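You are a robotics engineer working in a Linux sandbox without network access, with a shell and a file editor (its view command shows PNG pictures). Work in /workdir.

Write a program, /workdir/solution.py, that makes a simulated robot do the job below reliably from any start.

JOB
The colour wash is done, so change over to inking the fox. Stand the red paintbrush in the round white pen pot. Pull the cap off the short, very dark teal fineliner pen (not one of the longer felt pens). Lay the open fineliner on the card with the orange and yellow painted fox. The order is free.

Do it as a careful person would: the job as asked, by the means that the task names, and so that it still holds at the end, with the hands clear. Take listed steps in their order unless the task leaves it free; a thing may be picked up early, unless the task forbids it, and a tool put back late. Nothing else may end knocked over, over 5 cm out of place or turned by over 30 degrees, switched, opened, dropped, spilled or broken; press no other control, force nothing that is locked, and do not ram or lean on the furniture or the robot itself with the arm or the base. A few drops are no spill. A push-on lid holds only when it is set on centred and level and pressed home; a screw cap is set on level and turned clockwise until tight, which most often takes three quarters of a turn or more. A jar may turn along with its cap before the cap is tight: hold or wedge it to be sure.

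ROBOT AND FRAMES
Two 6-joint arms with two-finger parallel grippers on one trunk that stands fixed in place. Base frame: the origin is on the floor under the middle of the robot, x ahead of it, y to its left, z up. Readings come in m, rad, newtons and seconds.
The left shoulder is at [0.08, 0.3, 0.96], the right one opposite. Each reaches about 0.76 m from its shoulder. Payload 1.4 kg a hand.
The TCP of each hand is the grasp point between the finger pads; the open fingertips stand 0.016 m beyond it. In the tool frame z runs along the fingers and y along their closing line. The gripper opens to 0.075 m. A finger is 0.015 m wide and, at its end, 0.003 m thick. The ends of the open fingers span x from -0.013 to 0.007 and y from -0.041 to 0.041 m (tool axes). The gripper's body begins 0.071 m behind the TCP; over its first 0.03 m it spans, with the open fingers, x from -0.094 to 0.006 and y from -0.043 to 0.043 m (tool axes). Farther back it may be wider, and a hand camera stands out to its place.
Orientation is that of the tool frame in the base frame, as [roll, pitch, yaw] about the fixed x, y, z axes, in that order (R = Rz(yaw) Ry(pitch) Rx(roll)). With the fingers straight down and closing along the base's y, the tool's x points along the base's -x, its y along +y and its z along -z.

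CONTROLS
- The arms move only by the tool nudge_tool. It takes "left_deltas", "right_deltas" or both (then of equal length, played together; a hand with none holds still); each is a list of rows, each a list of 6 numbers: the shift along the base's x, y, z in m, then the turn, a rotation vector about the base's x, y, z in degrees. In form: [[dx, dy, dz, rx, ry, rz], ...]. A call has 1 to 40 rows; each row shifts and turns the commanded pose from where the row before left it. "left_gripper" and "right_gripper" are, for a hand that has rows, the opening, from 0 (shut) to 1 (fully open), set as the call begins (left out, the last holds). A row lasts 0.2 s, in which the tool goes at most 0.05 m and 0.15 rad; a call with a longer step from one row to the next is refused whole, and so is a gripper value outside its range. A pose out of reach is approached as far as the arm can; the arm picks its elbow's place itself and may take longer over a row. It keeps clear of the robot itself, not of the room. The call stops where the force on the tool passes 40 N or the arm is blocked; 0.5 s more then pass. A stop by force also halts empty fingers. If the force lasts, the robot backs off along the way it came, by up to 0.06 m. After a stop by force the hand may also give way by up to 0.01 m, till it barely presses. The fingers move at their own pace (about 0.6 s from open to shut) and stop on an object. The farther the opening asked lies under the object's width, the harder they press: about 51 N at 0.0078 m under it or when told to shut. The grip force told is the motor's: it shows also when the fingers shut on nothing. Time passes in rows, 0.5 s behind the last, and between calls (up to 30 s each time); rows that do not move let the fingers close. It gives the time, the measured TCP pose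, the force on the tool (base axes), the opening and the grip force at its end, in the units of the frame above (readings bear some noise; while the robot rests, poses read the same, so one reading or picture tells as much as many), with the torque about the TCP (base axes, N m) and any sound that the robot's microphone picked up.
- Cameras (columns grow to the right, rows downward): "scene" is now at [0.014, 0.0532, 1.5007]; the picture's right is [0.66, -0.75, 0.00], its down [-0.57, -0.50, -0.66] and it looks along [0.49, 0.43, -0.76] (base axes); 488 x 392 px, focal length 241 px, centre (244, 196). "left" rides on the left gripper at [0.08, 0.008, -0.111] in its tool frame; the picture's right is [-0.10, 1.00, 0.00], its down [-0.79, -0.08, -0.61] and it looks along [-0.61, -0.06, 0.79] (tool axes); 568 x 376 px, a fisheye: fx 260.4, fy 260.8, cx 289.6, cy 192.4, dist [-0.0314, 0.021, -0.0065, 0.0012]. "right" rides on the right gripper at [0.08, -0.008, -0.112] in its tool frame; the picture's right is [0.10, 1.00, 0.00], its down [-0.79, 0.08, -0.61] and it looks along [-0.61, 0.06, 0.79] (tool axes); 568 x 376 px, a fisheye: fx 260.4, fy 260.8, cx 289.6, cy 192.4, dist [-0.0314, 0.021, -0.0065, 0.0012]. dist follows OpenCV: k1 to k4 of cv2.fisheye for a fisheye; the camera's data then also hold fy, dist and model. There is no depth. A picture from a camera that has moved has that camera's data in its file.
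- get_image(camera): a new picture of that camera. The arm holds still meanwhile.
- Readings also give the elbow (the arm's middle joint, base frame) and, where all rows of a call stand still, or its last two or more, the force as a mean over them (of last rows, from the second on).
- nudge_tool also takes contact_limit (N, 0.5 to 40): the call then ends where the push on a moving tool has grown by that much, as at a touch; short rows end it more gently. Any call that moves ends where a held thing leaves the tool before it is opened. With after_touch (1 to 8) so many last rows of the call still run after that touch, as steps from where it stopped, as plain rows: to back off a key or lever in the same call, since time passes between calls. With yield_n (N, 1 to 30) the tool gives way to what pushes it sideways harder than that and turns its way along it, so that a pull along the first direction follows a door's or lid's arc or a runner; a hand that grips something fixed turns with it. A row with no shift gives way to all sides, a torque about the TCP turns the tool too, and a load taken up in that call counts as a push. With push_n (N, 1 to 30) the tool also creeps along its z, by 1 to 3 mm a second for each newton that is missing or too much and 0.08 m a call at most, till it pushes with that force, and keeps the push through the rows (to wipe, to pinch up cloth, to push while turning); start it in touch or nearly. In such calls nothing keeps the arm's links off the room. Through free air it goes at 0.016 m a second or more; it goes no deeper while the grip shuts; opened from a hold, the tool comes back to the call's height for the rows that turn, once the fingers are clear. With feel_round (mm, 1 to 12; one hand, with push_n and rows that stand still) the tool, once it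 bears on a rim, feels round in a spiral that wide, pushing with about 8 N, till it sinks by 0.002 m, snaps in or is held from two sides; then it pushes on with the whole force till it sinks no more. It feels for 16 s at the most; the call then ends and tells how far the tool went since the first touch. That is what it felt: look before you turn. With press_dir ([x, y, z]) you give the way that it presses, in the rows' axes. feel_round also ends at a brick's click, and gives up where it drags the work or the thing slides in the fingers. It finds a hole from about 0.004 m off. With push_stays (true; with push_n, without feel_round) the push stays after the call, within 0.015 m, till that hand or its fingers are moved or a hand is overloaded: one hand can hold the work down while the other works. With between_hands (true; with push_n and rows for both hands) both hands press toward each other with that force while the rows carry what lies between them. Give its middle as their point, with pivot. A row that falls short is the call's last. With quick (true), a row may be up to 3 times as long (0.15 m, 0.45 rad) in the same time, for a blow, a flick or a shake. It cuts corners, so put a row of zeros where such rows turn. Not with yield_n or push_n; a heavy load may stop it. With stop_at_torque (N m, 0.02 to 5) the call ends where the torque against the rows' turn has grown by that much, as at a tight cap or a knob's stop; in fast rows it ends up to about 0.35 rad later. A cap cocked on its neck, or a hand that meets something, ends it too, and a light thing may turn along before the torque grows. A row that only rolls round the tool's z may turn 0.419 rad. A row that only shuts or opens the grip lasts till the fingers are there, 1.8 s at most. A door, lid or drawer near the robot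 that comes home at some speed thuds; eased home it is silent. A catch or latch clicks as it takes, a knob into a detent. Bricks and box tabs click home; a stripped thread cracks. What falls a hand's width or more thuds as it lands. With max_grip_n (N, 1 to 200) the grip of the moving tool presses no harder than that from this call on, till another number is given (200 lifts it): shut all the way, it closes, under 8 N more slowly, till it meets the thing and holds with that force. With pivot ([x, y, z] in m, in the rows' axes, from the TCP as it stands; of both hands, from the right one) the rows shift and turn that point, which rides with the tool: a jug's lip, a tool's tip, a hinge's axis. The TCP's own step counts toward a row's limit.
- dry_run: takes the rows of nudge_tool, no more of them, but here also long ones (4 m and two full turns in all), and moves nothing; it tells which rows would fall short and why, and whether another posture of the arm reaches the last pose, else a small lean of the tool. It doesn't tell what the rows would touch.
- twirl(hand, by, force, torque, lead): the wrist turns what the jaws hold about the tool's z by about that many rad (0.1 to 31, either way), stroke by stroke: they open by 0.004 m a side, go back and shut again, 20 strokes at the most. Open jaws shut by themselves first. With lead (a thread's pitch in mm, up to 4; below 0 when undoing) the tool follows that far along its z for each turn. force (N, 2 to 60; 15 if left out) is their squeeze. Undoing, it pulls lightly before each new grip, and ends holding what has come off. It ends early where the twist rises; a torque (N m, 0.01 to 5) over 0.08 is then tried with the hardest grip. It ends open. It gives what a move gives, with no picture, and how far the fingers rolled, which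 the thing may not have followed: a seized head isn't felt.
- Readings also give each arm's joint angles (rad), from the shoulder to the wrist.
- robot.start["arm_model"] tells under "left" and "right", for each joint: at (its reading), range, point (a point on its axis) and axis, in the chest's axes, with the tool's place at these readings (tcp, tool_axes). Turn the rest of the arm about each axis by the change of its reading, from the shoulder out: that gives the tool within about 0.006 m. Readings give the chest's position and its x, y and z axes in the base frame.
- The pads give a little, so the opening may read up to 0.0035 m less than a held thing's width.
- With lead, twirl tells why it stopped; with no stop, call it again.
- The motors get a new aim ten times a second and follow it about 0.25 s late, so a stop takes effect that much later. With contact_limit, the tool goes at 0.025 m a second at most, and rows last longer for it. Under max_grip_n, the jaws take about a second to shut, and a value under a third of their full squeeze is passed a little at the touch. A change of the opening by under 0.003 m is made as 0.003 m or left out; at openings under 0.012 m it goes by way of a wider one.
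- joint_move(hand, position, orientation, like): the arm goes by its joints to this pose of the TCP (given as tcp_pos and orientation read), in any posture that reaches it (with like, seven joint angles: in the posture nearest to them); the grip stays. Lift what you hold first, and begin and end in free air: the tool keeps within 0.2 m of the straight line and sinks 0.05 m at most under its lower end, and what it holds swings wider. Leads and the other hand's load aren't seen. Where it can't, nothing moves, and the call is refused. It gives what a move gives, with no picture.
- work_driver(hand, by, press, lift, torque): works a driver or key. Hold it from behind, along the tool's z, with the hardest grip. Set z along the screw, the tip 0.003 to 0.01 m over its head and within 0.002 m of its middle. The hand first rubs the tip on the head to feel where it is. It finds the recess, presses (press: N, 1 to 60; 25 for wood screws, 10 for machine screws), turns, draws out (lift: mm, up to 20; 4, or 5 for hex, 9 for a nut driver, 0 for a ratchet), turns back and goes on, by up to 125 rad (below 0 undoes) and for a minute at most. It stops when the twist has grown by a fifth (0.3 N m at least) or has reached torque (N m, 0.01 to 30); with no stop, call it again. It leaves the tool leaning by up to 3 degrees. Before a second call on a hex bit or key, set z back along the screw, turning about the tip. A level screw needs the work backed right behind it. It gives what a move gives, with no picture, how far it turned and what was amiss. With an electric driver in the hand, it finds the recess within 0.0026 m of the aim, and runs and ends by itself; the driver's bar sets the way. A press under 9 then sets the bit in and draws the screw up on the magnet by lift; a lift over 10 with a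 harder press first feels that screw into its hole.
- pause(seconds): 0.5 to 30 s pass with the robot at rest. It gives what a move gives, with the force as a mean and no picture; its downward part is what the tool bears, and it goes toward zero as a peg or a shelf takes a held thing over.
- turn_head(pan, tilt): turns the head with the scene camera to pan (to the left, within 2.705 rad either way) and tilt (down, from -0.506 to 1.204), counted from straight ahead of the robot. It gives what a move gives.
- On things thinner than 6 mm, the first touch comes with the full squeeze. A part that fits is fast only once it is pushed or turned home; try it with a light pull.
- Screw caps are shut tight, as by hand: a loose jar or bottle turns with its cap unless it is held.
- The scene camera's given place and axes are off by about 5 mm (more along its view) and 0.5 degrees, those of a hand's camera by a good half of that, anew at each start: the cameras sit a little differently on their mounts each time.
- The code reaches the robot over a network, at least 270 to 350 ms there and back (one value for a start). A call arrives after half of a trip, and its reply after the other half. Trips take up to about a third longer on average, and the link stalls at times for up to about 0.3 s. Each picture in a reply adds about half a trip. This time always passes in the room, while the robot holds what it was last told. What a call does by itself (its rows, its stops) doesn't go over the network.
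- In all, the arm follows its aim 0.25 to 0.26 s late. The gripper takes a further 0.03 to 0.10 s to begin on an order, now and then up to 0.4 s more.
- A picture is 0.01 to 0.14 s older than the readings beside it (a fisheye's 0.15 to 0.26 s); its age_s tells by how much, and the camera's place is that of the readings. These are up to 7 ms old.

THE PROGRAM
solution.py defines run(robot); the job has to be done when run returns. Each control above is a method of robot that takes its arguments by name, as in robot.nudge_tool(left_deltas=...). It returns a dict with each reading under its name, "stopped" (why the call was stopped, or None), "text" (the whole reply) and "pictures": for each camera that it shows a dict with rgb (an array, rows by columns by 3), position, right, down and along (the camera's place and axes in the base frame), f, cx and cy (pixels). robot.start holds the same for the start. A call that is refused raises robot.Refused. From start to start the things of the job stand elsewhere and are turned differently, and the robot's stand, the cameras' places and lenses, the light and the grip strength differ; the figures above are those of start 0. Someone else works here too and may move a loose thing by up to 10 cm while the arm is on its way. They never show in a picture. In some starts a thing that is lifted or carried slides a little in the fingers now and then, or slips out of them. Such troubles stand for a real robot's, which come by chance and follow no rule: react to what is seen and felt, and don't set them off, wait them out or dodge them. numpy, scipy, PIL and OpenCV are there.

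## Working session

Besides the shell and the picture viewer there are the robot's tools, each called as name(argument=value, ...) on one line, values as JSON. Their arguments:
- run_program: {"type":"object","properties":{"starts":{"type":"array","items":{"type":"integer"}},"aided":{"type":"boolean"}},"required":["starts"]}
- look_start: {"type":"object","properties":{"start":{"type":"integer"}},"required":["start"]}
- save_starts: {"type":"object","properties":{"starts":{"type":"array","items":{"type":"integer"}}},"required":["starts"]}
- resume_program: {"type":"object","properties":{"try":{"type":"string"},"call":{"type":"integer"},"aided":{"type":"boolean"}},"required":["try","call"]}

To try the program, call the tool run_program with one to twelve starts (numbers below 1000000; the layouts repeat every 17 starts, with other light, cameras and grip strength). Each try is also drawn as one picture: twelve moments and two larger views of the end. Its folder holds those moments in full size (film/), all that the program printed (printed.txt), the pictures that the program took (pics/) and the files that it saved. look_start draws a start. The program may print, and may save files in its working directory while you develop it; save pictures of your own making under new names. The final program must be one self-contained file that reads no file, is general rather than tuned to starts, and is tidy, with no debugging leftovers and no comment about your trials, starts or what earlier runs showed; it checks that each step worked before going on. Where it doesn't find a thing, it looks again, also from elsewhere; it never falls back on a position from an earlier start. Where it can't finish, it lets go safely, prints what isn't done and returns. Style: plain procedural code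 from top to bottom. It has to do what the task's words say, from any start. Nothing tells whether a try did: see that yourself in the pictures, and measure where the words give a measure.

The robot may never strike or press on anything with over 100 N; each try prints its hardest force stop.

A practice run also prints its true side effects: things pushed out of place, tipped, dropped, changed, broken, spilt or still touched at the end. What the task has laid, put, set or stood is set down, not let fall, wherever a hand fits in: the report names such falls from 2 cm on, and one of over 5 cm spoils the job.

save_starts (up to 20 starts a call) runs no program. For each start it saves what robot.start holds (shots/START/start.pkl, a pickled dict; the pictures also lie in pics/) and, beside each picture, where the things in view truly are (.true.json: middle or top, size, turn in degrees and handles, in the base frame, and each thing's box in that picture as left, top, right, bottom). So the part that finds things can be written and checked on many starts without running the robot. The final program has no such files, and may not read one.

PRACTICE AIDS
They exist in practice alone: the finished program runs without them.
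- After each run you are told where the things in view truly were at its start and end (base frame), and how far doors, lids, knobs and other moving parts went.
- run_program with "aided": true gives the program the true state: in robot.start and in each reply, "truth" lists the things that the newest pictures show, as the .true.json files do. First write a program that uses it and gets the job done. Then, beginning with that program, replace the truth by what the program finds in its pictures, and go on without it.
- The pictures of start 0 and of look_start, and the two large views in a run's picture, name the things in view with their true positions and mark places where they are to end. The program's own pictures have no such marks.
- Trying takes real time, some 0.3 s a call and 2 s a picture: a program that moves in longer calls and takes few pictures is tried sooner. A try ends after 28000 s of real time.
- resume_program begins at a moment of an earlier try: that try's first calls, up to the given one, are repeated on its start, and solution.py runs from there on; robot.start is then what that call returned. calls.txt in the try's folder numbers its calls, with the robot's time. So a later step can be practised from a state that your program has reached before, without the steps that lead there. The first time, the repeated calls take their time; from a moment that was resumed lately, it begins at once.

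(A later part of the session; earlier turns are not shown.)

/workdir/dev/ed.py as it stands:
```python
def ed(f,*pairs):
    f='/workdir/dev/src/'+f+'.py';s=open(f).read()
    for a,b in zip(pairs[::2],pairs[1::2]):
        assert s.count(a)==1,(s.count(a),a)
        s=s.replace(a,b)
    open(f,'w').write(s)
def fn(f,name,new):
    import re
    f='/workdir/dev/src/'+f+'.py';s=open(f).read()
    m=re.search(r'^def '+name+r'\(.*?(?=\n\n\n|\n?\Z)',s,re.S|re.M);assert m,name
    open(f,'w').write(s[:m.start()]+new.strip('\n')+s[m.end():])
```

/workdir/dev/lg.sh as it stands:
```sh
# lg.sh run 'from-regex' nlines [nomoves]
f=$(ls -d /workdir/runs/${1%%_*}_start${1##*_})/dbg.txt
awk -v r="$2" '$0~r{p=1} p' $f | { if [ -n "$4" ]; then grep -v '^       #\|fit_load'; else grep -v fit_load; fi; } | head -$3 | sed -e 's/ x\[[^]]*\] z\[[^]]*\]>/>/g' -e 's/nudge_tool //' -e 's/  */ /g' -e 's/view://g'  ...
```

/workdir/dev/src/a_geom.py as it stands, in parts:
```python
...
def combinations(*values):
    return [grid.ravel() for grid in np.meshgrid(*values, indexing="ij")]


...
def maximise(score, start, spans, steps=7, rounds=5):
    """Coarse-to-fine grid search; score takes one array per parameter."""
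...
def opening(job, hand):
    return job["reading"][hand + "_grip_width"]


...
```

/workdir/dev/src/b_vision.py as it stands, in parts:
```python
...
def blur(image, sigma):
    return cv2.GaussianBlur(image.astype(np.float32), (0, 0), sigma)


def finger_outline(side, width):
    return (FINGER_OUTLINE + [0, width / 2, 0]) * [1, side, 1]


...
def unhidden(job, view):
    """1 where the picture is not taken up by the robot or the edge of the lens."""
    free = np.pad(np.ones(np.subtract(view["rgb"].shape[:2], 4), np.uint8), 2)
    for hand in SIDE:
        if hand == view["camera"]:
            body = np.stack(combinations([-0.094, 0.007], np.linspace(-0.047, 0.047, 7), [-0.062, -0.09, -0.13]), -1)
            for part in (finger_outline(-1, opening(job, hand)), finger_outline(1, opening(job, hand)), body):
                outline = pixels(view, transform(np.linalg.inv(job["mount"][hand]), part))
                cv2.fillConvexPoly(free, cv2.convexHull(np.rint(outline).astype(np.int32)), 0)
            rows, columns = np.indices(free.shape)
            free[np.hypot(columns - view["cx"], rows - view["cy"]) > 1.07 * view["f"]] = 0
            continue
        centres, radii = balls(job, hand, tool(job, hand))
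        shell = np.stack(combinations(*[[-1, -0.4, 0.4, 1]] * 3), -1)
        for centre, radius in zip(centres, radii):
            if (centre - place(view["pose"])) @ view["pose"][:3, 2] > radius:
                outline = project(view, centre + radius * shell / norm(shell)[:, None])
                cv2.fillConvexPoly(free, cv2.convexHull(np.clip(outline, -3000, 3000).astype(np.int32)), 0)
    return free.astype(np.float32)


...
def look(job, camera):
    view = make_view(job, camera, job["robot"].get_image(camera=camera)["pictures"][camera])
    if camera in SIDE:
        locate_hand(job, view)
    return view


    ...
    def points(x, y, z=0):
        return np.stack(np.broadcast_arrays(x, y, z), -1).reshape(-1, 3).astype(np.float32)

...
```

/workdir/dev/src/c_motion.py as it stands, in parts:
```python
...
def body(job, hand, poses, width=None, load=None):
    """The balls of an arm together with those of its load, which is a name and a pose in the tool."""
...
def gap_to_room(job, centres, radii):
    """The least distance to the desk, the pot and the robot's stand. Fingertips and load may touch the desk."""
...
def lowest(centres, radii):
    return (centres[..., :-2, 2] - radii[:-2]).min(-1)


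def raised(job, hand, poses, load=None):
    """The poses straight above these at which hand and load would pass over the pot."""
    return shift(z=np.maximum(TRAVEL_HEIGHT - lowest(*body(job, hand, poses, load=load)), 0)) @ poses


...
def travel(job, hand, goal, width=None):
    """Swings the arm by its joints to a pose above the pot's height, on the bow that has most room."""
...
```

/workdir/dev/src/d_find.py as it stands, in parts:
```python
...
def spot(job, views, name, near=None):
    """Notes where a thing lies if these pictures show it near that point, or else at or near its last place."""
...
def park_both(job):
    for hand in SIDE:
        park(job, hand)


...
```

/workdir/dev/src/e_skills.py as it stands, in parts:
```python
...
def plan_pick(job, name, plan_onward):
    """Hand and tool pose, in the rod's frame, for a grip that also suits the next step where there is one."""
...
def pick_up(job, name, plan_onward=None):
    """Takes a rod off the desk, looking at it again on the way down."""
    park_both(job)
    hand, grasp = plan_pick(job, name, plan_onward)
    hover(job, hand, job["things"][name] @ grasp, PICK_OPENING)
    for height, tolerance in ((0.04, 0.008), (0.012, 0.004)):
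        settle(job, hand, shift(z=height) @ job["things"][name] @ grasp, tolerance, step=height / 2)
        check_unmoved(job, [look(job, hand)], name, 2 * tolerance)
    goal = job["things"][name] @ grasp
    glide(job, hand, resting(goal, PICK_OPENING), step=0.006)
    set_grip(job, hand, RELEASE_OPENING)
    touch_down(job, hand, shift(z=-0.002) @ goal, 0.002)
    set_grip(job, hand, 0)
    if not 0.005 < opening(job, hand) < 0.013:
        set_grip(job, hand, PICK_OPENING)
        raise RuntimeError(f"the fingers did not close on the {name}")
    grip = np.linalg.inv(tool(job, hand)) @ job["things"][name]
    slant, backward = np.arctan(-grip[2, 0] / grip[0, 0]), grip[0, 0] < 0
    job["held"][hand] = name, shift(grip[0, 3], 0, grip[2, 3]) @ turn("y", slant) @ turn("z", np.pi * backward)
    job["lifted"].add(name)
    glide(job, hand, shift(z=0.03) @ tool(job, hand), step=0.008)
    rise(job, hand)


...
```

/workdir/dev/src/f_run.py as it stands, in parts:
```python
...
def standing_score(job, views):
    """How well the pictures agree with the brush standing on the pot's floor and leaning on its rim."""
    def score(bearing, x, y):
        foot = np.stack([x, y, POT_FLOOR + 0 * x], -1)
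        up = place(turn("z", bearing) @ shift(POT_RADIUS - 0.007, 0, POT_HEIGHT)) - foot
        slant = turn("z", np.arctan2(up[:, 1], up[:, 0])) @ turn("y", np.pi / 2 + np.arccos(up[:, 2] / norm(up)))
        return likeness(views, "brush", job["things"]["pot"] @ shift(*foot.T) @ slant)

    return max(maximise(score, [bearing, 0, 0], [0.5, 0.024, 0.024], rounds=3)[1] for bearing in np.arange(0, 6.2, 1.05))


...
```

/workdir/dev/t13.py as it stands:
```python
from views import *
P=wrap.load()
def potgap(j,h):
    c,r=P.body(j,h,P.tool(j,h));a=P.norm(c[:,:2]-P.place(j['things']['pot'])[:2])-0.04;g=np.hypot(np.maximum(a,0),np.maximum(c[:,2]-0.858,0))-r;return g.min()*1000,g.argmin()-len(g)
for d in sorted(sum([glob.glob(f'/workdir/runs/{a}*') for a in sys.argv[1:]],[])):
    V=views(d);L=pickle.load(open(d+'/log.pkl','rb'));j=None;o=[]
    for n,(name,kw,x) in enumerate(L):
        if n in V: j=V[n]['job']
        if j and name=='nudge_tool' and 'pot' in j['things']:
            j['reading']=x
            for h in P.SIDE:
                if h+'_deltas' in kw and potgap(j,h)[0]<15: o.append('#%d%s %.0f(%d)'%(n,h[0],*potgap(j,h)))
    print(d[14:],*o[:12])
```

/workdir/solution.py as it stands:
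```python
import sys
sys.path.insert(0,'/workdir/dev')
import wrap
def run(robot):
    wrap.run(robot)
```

View /workdir/runs/020_start183/film.png

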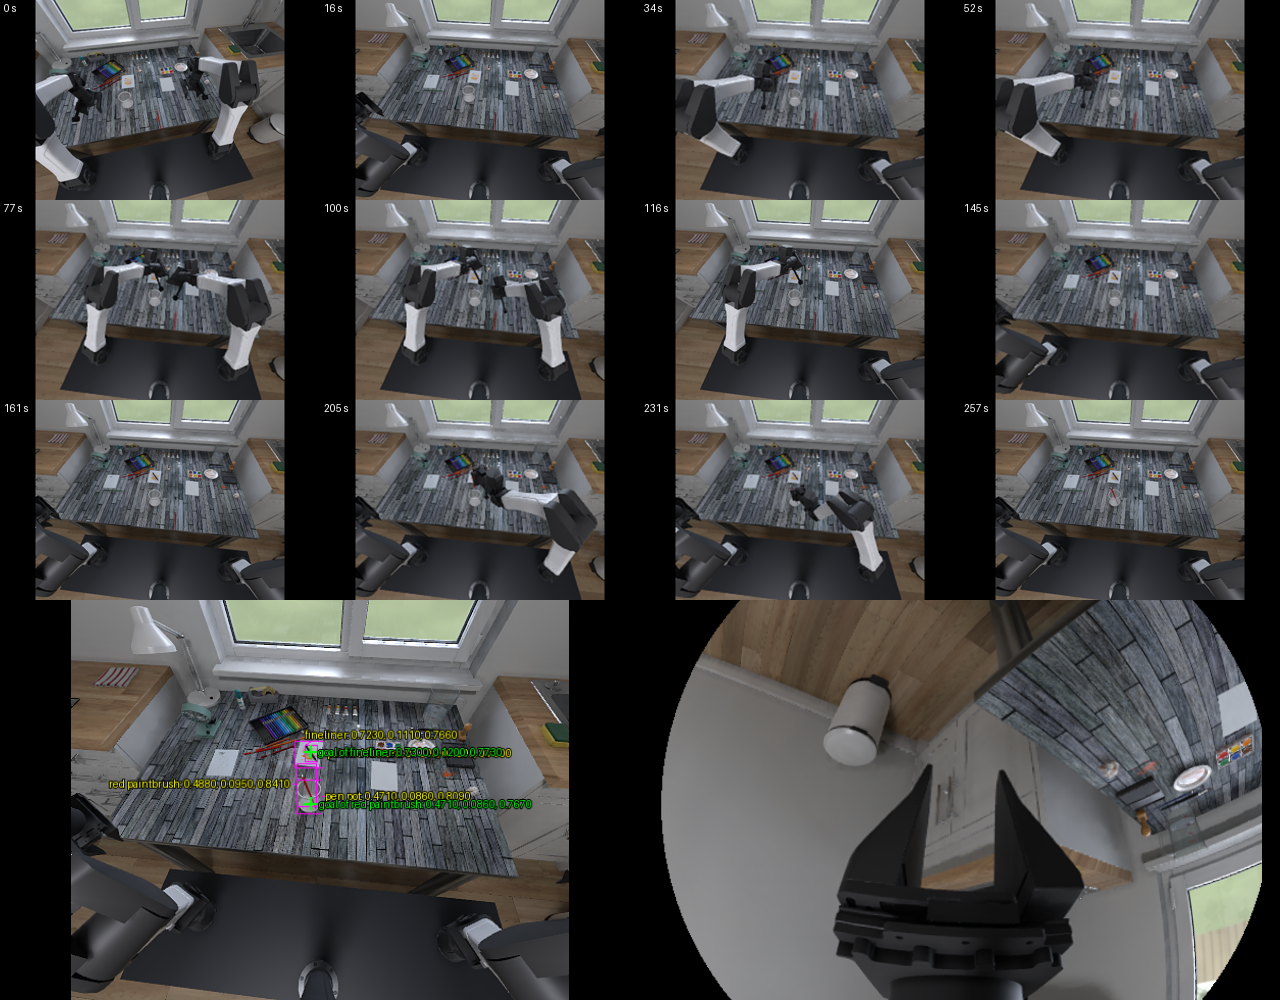

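```bash
cd /workdir/dev; python3 t13.py 020 | cut -c1-200; cat src/*.py > /workdir/tmp/final.py; python3 - <<'E'
import ast,re
s=open('/workdir/tmp/final.py').read()
t=ast.parse(s)
names=[]
for n in t.body:
    if isinstance(n,ast.FunctionDef): names.append(n.name)
    elif isinstance(n,ast.Assign):
        for x in ast.walk(n.targets[0]):
            if isinstance(x,ast.Name): names.append(x.id)
use={}
for x in ast.walk(t):
    if isinstance(x,ast.Name) and isinstance(x.ctx,ast.Load): use[x.id]=use.get(x.id,0)+1
print('unused',[n for n in names if n not in use])
for f in ast.walk(t):
    if isinstance(f,ast.FunctionDef):
        st={x.id for x in ast.walk(f) if isinstance(x,ast.Name) and isinstance(x.ctx,ast.Store)}|{a.arg for a in f.args.args}
        ld={x.id for x in ast.walk(f) if isinstance(x,ast.Name) and isinstance(x.ctx,ast.Load)}
        if st-ld-{'_'}: print(f.name,st-ld-{'_'})
        sh=st&set(names)
        if sh: print('shadow',f.name,sh)
for i,l in enumerate(s.split('\n'),1):
    if len(l)>120: print(i,len(l),l)
E
python3 -m pyflakes /workdir/tmp/final.py; python3 -m pycodestyle --max-line-length=120 /workdir/tmp/final.py | head
```

```text
020_start182
020_start183
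020_start184
020_start185
020_start186
020_start187
020_start188 #111r 13(-54) #112r 12(-54) #113r 12(-54)
020_start189
020_start190
020_start191
020_start192
020_start193
unused ['run']
shadow unhidden {'body'}
419 125     job["room"] = cv2.distanceTransform(np.pad(blur(bare, 1.5) > 0.5, 1).astype(np.uint8), cv2.DIST_L2, 5)[1:-1, 1:-1] * CELL
455 121         return [("orange", 7, points(*combinations(np.linspace(-0.045, 0.045, 19), np.linspace(-0.03, 0.03, 13))), None)]
521 122             np.add.at(kernel, tuple(np.rint(25 + radius / CELL * f(angle)).astype(int) for f in (np.cos, np.sin)), weight)
720 124     bows = np.stack(combinations([-0.4, 0, 0.4], [-0.5, -0.25, -0.1, 0, 0.2], [-0.3, 0, 0.3], [-0.3, 0, 0.3], [0], [0]), -1)
771 122     allowed = ((aside < 0.42 * ahead) & (np.hypot(ahead, aside) < 0.55)).all(1) & (lowest(centres, radii) > TRAVEL_HEIGHT)
900 129     x, y, heading = combinations(np.arange(-0.04, 0.041, 0.01), np.arange(-0.03, 0.031, 0.01), np.radians(np.arange(0, 360, 10)))
1222 121     return max(maximise(score, [bearing, 0, 0], [0.5, 0.024, 0.024], rounds=3)[1] for bearing in np.arange(0, 6.2, 1.05))
python3.13: No module named pyflakes
python3.13: No module named pycodestyle
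```

```bash
cd /workdir/dev; grep -n -i "pot" ../runs/020_start183/dbg.txt | head -12 | cut -c1-200; echo; sh lg.sh 020_183 '.' 45; echo; grep -n -i "pot" ../runs/020_start192/dbg.txt | head -12 | cut -c1-200; cat t13.py
```

```text
13:  spot  (view:scene) card [0.7329 0.1273 0.76  ] -> True [0.7329 0.1273] h0 scores [0.95] 
18:  spot  (view:left) pen [0.4568 0.226  0.7647] -> True [0.4542 0.2261] h-180 scores [1.01] 
27:  spot  (view:left, view:scene) pot -> True [0.4756 0.0913] h0 scores [0.82, 0.99] 
30:  spot  (view:left) pen -> True [0.4574 0.2258] h180 scores [0.63] 
33:  spot  (view:left) pen -> True [0.4565 0.2257] h180 scores [0.53] 
71:  spot  (view:right, view:scene) pot -> True [0.4759 0.0937] h0 scores [1.03, 0.86] 
83: spot  (view:scene) card -> True [0.732  0.1273] h-3 scores [0.97] 
88: spot  (view:left, view:scene) pot -> True [0.4755 0.0913] h0 scores [0.0, 0.98] 
91: spot  (view:left) card -> True [0.7354 0.1269] h-1 scores [1.08] 
105:  spot  (view:scene) card [0.7323 0.1275 0.76  ] -> True [0.7323 0.1275] h-0 scores [0.94] 
108: spot  (view:left) card -> True [0.7334 0.1266] h-1 scores [0.96] 
109: spot  (view:left) open pen -> True [0.738  0.1269] h-142 scores [0.41] 

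 #1 t2 turn_head 
 #2 t3 l n3 d[ 0 0 40] p[0.3919 0.3029 0.9256] F[-0. -1. -3.] w74.9 
 #3 t7 l n14 d[-222 168 89] p[0.1731 0.4706 1.0231] F[2. 1. 1.] w74.9 
fit_mount left (, ) 0.075 -> <[ 0.0775 0.0094 -0.111 ]> 
 #5 t9 r n3 d[ 0 0 40] p[ 0.393 -0.3011 0.9178] F[-0. -0. -2.] w74.9 
 #6 t13 r n14 d[-223 -170 97] p[ 0.1737 -0.4728 1.0235] F[ 2. -1. 2.] w74.9 
fit_mount right (, ) 0.075 -> <[ 0.0803 -0.0073 -0.115 ]> 
look scene -> #8 
CHECK_PEN 
DO_FINELINER 
 FIND card
 look scene -> #9 
 spot (scene) card [0.7329 0.1273 0.76 ] -> True [0.7329 0.1273] h0 scores [0.95] 
 FIND pen
 look scene -> #10 
 #11 t22 l n19 d[ 256 -245 -115] p[0.4264 0.2268 0.908 ] F[-3. 1. 0.] w36.0 g36 
 look left -> #12 sure off[-10.1 7. -1.4] at <[0.4283 0.2317 0.9116]> 
 spot (left) pen [0.4568 0.226 0.7647] -> True [0.4542 0.2261] h-180 scores [1.01] 
 end_thickness left -> 0.012 
 end_thickness left -> 0.009 
 PICK_UP pen plan_on_card
 #13 t29 l n19 d[-257 244 107] p[0.1723 0.4723 1.0137] F[3. 0. 2.] w36.0 
 plan_pick pen plan_on_card -> (left, <[-0.0629 0.0006 -0.0084]>) 
 #14 t34 l n19 d[ 286 -251 -119] p[0.4559 0.2206 0.8965] F[ 2. -1. 2.] w36.0 g36 
 look left -> #15 sure off[-11.8 7.4 -0.5] at <[0.4548 0.2257 0.9067]> 
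 look scene -> #16 
 spot (left, scene) pot -> True [0.4756 0.0913] h0 scores [0.82, 0.99] 
 #17 t38 l n6 d[ 4 1 -94] p[0.4634 0.2193 0.8043] F[-1. 1. 1.] w36.0 
 look left -> #18 sure off[-12.5 7.7 0.5] at <[0.4622 0.2244 0.8141]> 
 spot (left) pen -> True [0.4574 0.2258] h180 scores [0.63] 
 #19 t41 l n6 d[ 0 2 -29] p[0.4635 0.2206 0.776 ] F[-0. 0. 2.] w36.0 
 look left -> #20 sure off[-12.4 6.9 0.9] at <[0.4625 0.2243 0.7859]> 
 spot (left) pen -> True [0.4565 0.2257] h180 scores [0.53] 
 #21 t43 l n2 d[-1 2 -8] p[0.462 0.2226 0.7687] F[-1. -2. 1.] w36.0 
 #22 t45 l n4 d[0 0 0] p[0.4616 0.2231 0.768 ] F[0. 0. 1.] w17.8 g18 
 #23 t46 l n3 d[ 0 -1 -7] p[0.4617 0.223 0.7677] F[-4. -0. 10.] w17.8 
 #24 t48 l n4 d[0 0 0] p[0.463 0.2237 0.7675] F[-3. -0. 6.] w8.4 g0 
 #25 t50 l n4 d[ 0 0 30] p[0.4563 0.2245 0.7801] F[ 1. 1. -3.] w8.4 
 #26 t52 l n10 d[ 0 0 122] p[0.4583 0.2244 0.9024] F[-0. 0. -3.] w8.4 
 PULL_CAP left
 look left -> #27 sure off[-12.1 7.2 1. ] at <[0.4569 0.2286 0.9119]> 
 measure_load left (left) -> <[0.3927 0.2281 0.901 ]> mid [0.4509 0.2279 0.8993] 
 end_thickness left -> 0.011 
 plan_pull left -> (2.426, <[0.52 0. 0.928]>, <[ 0.0002 -0.0035 -0. ]>) 
 #28 t58 l n16 d[ 132 -219 21] p[0.5906 0.0092 0.9319] F[-6. 3. -0.] w8.4 

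13:  spot  (view:scene) card [ 0.6798 -0.0753  0.76  ] -> True [ 0.6798 -0.0753] h-1 scores [0.8] 
18:  spot  (view:left) pen [0.4045 0.0223 0.7647] -> True [0.4009 0.0228] h-179 scores [1.01] 
27:  spot  (view:right, view:scene) pot -> False [ 0.3397 -0.1853] h0 scores [-0.0, -0.01] 
30:  spot  (view:right) pen -> True [0.4028 0.0226] h180 scores [0.66] 
33:  spot  (view:right) pen -> True [0.4019 0.0223] h180 scores [0.49] 
71:  spot  (view:left, view:scene) pot -> True [ 0.4143 -0.1633] h0 scores [0.33, 0.81] 
83: spot  (view:scene) card -> True [ 0.6799 -0.0848] h-10 scores [0.78] 
88: spot  (view:right, view:scene) pot -> True [ 0.4141 -0.1633] h0 scores [0.0, 0.77] 
91: spot  (view:right) card -> True [ 0.682  -0.0767] h-3 scores [0.8] 
106:  spot  (view:scene) card [ 0.68   -0.0763  0.76  ] -> True [ 0.68   -0.0763] h-1 scores [0.78] 
109: spot  (view:right) card -> True [ 0.681  -0.0754] h-1 scores [0.99] 
110: spot  (view:right) open pen -> True [ 0.6783 -0.0953] h159 scores [0.76] 
from views import *
P=wrap.load()
def potgap(j,h):
    c,r=P.body(j,h,P.tool(j,h));a=P.norm(c[:,:2]-P.place(j['things']['pot'])[:2])-0.04;g=np.hypot(np.maximum(a,0),np.maximum(c[:,2]-0.858,0))-r;return g.min()*1000,g.argmin()-len(g)
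for d in sorted(sum([glob.glob(f'/workdir/runs/{a}*') for a in sys.argv[1:]],[])):
    V=views(d);L=pickle.load(open(d+'/log.pkl','rb'));j=None;o=[]
    for n,(name,kw,x) in enumerate(L):
        if n in V: j=V[n]['job']
        if j and name=='nudge_tool' and 'pot' in j['things']:
            j['reading']=x
            for h in P.SIDE:
                if h+'_deltas' in kw and potgap(j,h)[0]<15: o.append('#%d%s %.0f(%d)'%(n,h[0],*potgap(j,h)))
    print(d[14:],*o[:12])
```

```bash
cd /workdir/dev; grep -c "pot -> False" ../runs/020_*/dbg.txt ../runs/016_*/dbg.txt | sed 's/.*start//; s/.dbg.txt//' | tr '\n' ' '; cp -r src src_020; python3 - <<'E'
from ed import *
fn('e_skills','hover','''def follow_pot(job, views):
    """Notes where the pot, as an obstacle, stands now. False if these pictures have lost sight of it."""
    return "pot" not in job["things"] or job["potted"] or spot(job, views, "pot")


def hover(job, hand, pose, width=None):
    """Goes to above a low pose and fails if the pot has come in the way. Tells whether the pot is in sight."""
    load = job["held"][hand]
    travel(job, hand, raised(job, hand, pose, load), width)
    in_sight = follow_pot(job, [look(job, hand), look(job, "scene")])
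    if gap_to_room(job, *body(job, hand, pose, load=load)) < -0.002:
        raise RuntimeError("the pot is in the hand's way")
    return in_sight
''')
ed('e_skills','''    """Takes a rod off the desk, looking at it again on the way down."""
    park_both(job)
    hand, grasp = plan_pick(job, name, plan_onward)
    hover(job, hand, job["things"][name] @ grasp, PICK_OPENING)
''','''    """Takes a rod off the desk, looking at it again on the way down.

    If the pot goes out of sight on the way there, the arm first draws back once to see where it stands.
    """
    for _ in range(2):
        park_both(job)
        follow_pot(job, [look(job, "scene")])
        hand, grasp = plan_pick(job, name, plan_onward)
        if hover(job, hand, job["things"][name] @ grasp, PICK_OPENING):
            break
''')
ed('b_vision','''            body = np.stack(combinations([-0.094, 0.007], np.linspace(-0.047, 0.047, 7), [-0.062, -0.09, -0.13]), -1)
            for part in (finger_outline(-1, opening(job, hand)), finger_outline(1, opening(job, hand)), body):
''','''            palm = np.stack(combinations([-0.094, 0.007], np.linspace(-0.047, 0.047, 7), [-0.062, -0.09, -0.13]), -1)
            for part in (finger_outline(-1, opening(job, hand)), finger_outline(1, opening(job, hand)), palm):
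''',
'''    job["room"] = cv2.distanceTransform(np.pad(blur(bare, 1.5) > 0.5, 1).astype(np.uint8), cv2.DIST_L2, 5)[1:-1, 1:-1] * CELL
''','''    bordered = np.pad(blur(bare, 1.5) > 0.5, 1).astype(np.uint8)
    job["room"] = cv2.distanceTransform(bordered, cv2.DIST_L2, 5)[1:-1, 1:-1] * CELL
''',
'''        return [("orange", 7, points(*combinations(np.linspace(-0.045, 0.045, 19), np.linspace(-0.03, 0.03, 13))), None)]
''','''        painting = points(*combinations(np.linspace(-0.045, 0.045, 19), np.linspace(-0.03, 0.03, 13)))
        return [("orange", 7, painting, None)]
''',
'''            np.add.at(kernel, tuple(np.rint(25 + radius / CELL * f(angle)).astype(int) for f in (np.cos, np.sin)), weight)
''','''            cells = np.rint(25 + radius / CELL * np.array([np.cos(angle), np.sin(angle)])).astype(int)
            np.add.at(kernel, tuple(cells), weight)
''')
ed('c_motion','''    bows = np.stack(combinations([-0.4, 0, 0.4], [-0.5, -0.25, -0.1, 0, 0.2], [-0.3, 0, 0.3], [-0.3, 0, 0.3], [0], [0]), -1)
''','''    yaws, pitches, bends = [-0.4, 0, 0.4], [-0.5, -0.25, -0.1, 0, 0.2], [-0.3, 0, 0.3]
    bows = np.stack(combinations(yaws, pitches, bends, bends, [0], [0]), -1)
''')
ed('d_find','''    allowed = ((aside < 0.42 * ahead) & (np.hypot(ahead, aside) < 0.55)).all(1) & (lowest(centres, radii) > TRAVEL_HEIGHT)
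''','''    in_front = ((aside < 0.42 * ahead) & (np.hypot(ahead, aside) < 0.55)).all(1)
    allowed = in_front & (lowest(centres, radii) > TRAVEL_HEIGHT)
''')
ed('e_skills','''    x, y, heading = combinations(np.arange(-0.04, 0.041, 0.01), np.arange(-0.03, 0.031, 0.01), np.radians(np.arange(0, 360, 10)))
''','''    x, y, heading = combinations(np.linspace(-0.04, 0.04, 9), np.linspace(-0.03, 0.03, 7),
                                 np.radians(np.arange(0, 360, 10)))
''')
ed('f_run','''    return max(maximise(score, [bearing, 0, 0], [0.5, 0.024, 0.024], rounds=3)[1] for bearing in np.arange(0, 6.2, 1.05))
''','''    bearings = np.radians(np.arange(0, 360, 60))
    return max(maximise(score, [bearing, 0, 0], [0.5, 0.024, 0.024], rounds=3)[1] for bearing in bearings)
''')
E
diff -r src_020 src | grep -c '^[<>]'; cat src/*.py > ../solution.py; cd ..; python3 -c "import solution"; awk 'length>120' solution.py; grep -n -A22 "^def follow_pot" solution.py; python3 -c "print([(s,s%17) for s in range(2040,2064)])"
```

```text
182:0 183:0 184:0 185:0 186:0 187:0 188:0 189:0 190:0 191:0 192:1 193:0 170:0 171:0 172:0 173:0 174:0 175:0 176:0 177:0 178:0 179:0 180:0 181:0 51
944:def follow_pot(job, views):
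945-    """Notes where the pot, as an obstacle, stands now. False if these pictures have lost sight of it."""
946-    return "pot" not in job["things"] or job["potted"] or spot(job, views, "pot")
947-
948-
949-def hover(job, hand, pose, width=None):
950-    """Goes to above a low pose and fails if the pot has come in the way. Tells whether the pot is in sight."""
951-    load = job["held"][hand]
952-    travel(job, hand, raised(job, hand, pose, load), width)
953-    in_sight = follow_pot(job, [look(job, hand), look(job, "scene")])
954-    if gap_to_room(job, *body(job, hand, pose, load=load)) < -0.002:
955-        raise RuntimeError("the pot is in the hand's way")
956-    return in_sight
957-
958-
959-def pick_up(job, name, plan_onward=None):
960-    """Takes a rod off the desk, looking at it again on the way down.
961-
962-    If the pot goes out of sight on the way there, the arm first draws back once to see where it stands.
963-    """
964-    for _ in range(2):
965-        park_both(job)
966-        follow_pot(job, [look(job, "scene")])
[(2040, 0), (2041, 1), (2042, 2), (2043, 3), (2044, 4), (2045, 5), (2046, 6), (2047, 7), (2048, 8), (2049, 9), (2050, 10), (2051, 11), (2052, 12), (2053, 13), (2054, 14), (2055, 15), (2056, 16), (2057, 0), (2058, 1), (2059, 2), (2060, 3), (2061, 4), (2062, 5), (2063, 6)]
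```

```bash
cd /workdir; cat dev/src/*.py | cmp - solution.py && echo same; wc -l solution.py; grep -n "open(\|pickle\|truth\|import \|sleep" solution.py
```

```text
same
1322 solution.py
8:from functools import cache
10:import cv2
11:import numpy as np
12:from scipy.optimize import least_squares
13:from scipy.spatial.transform import Rotation
```

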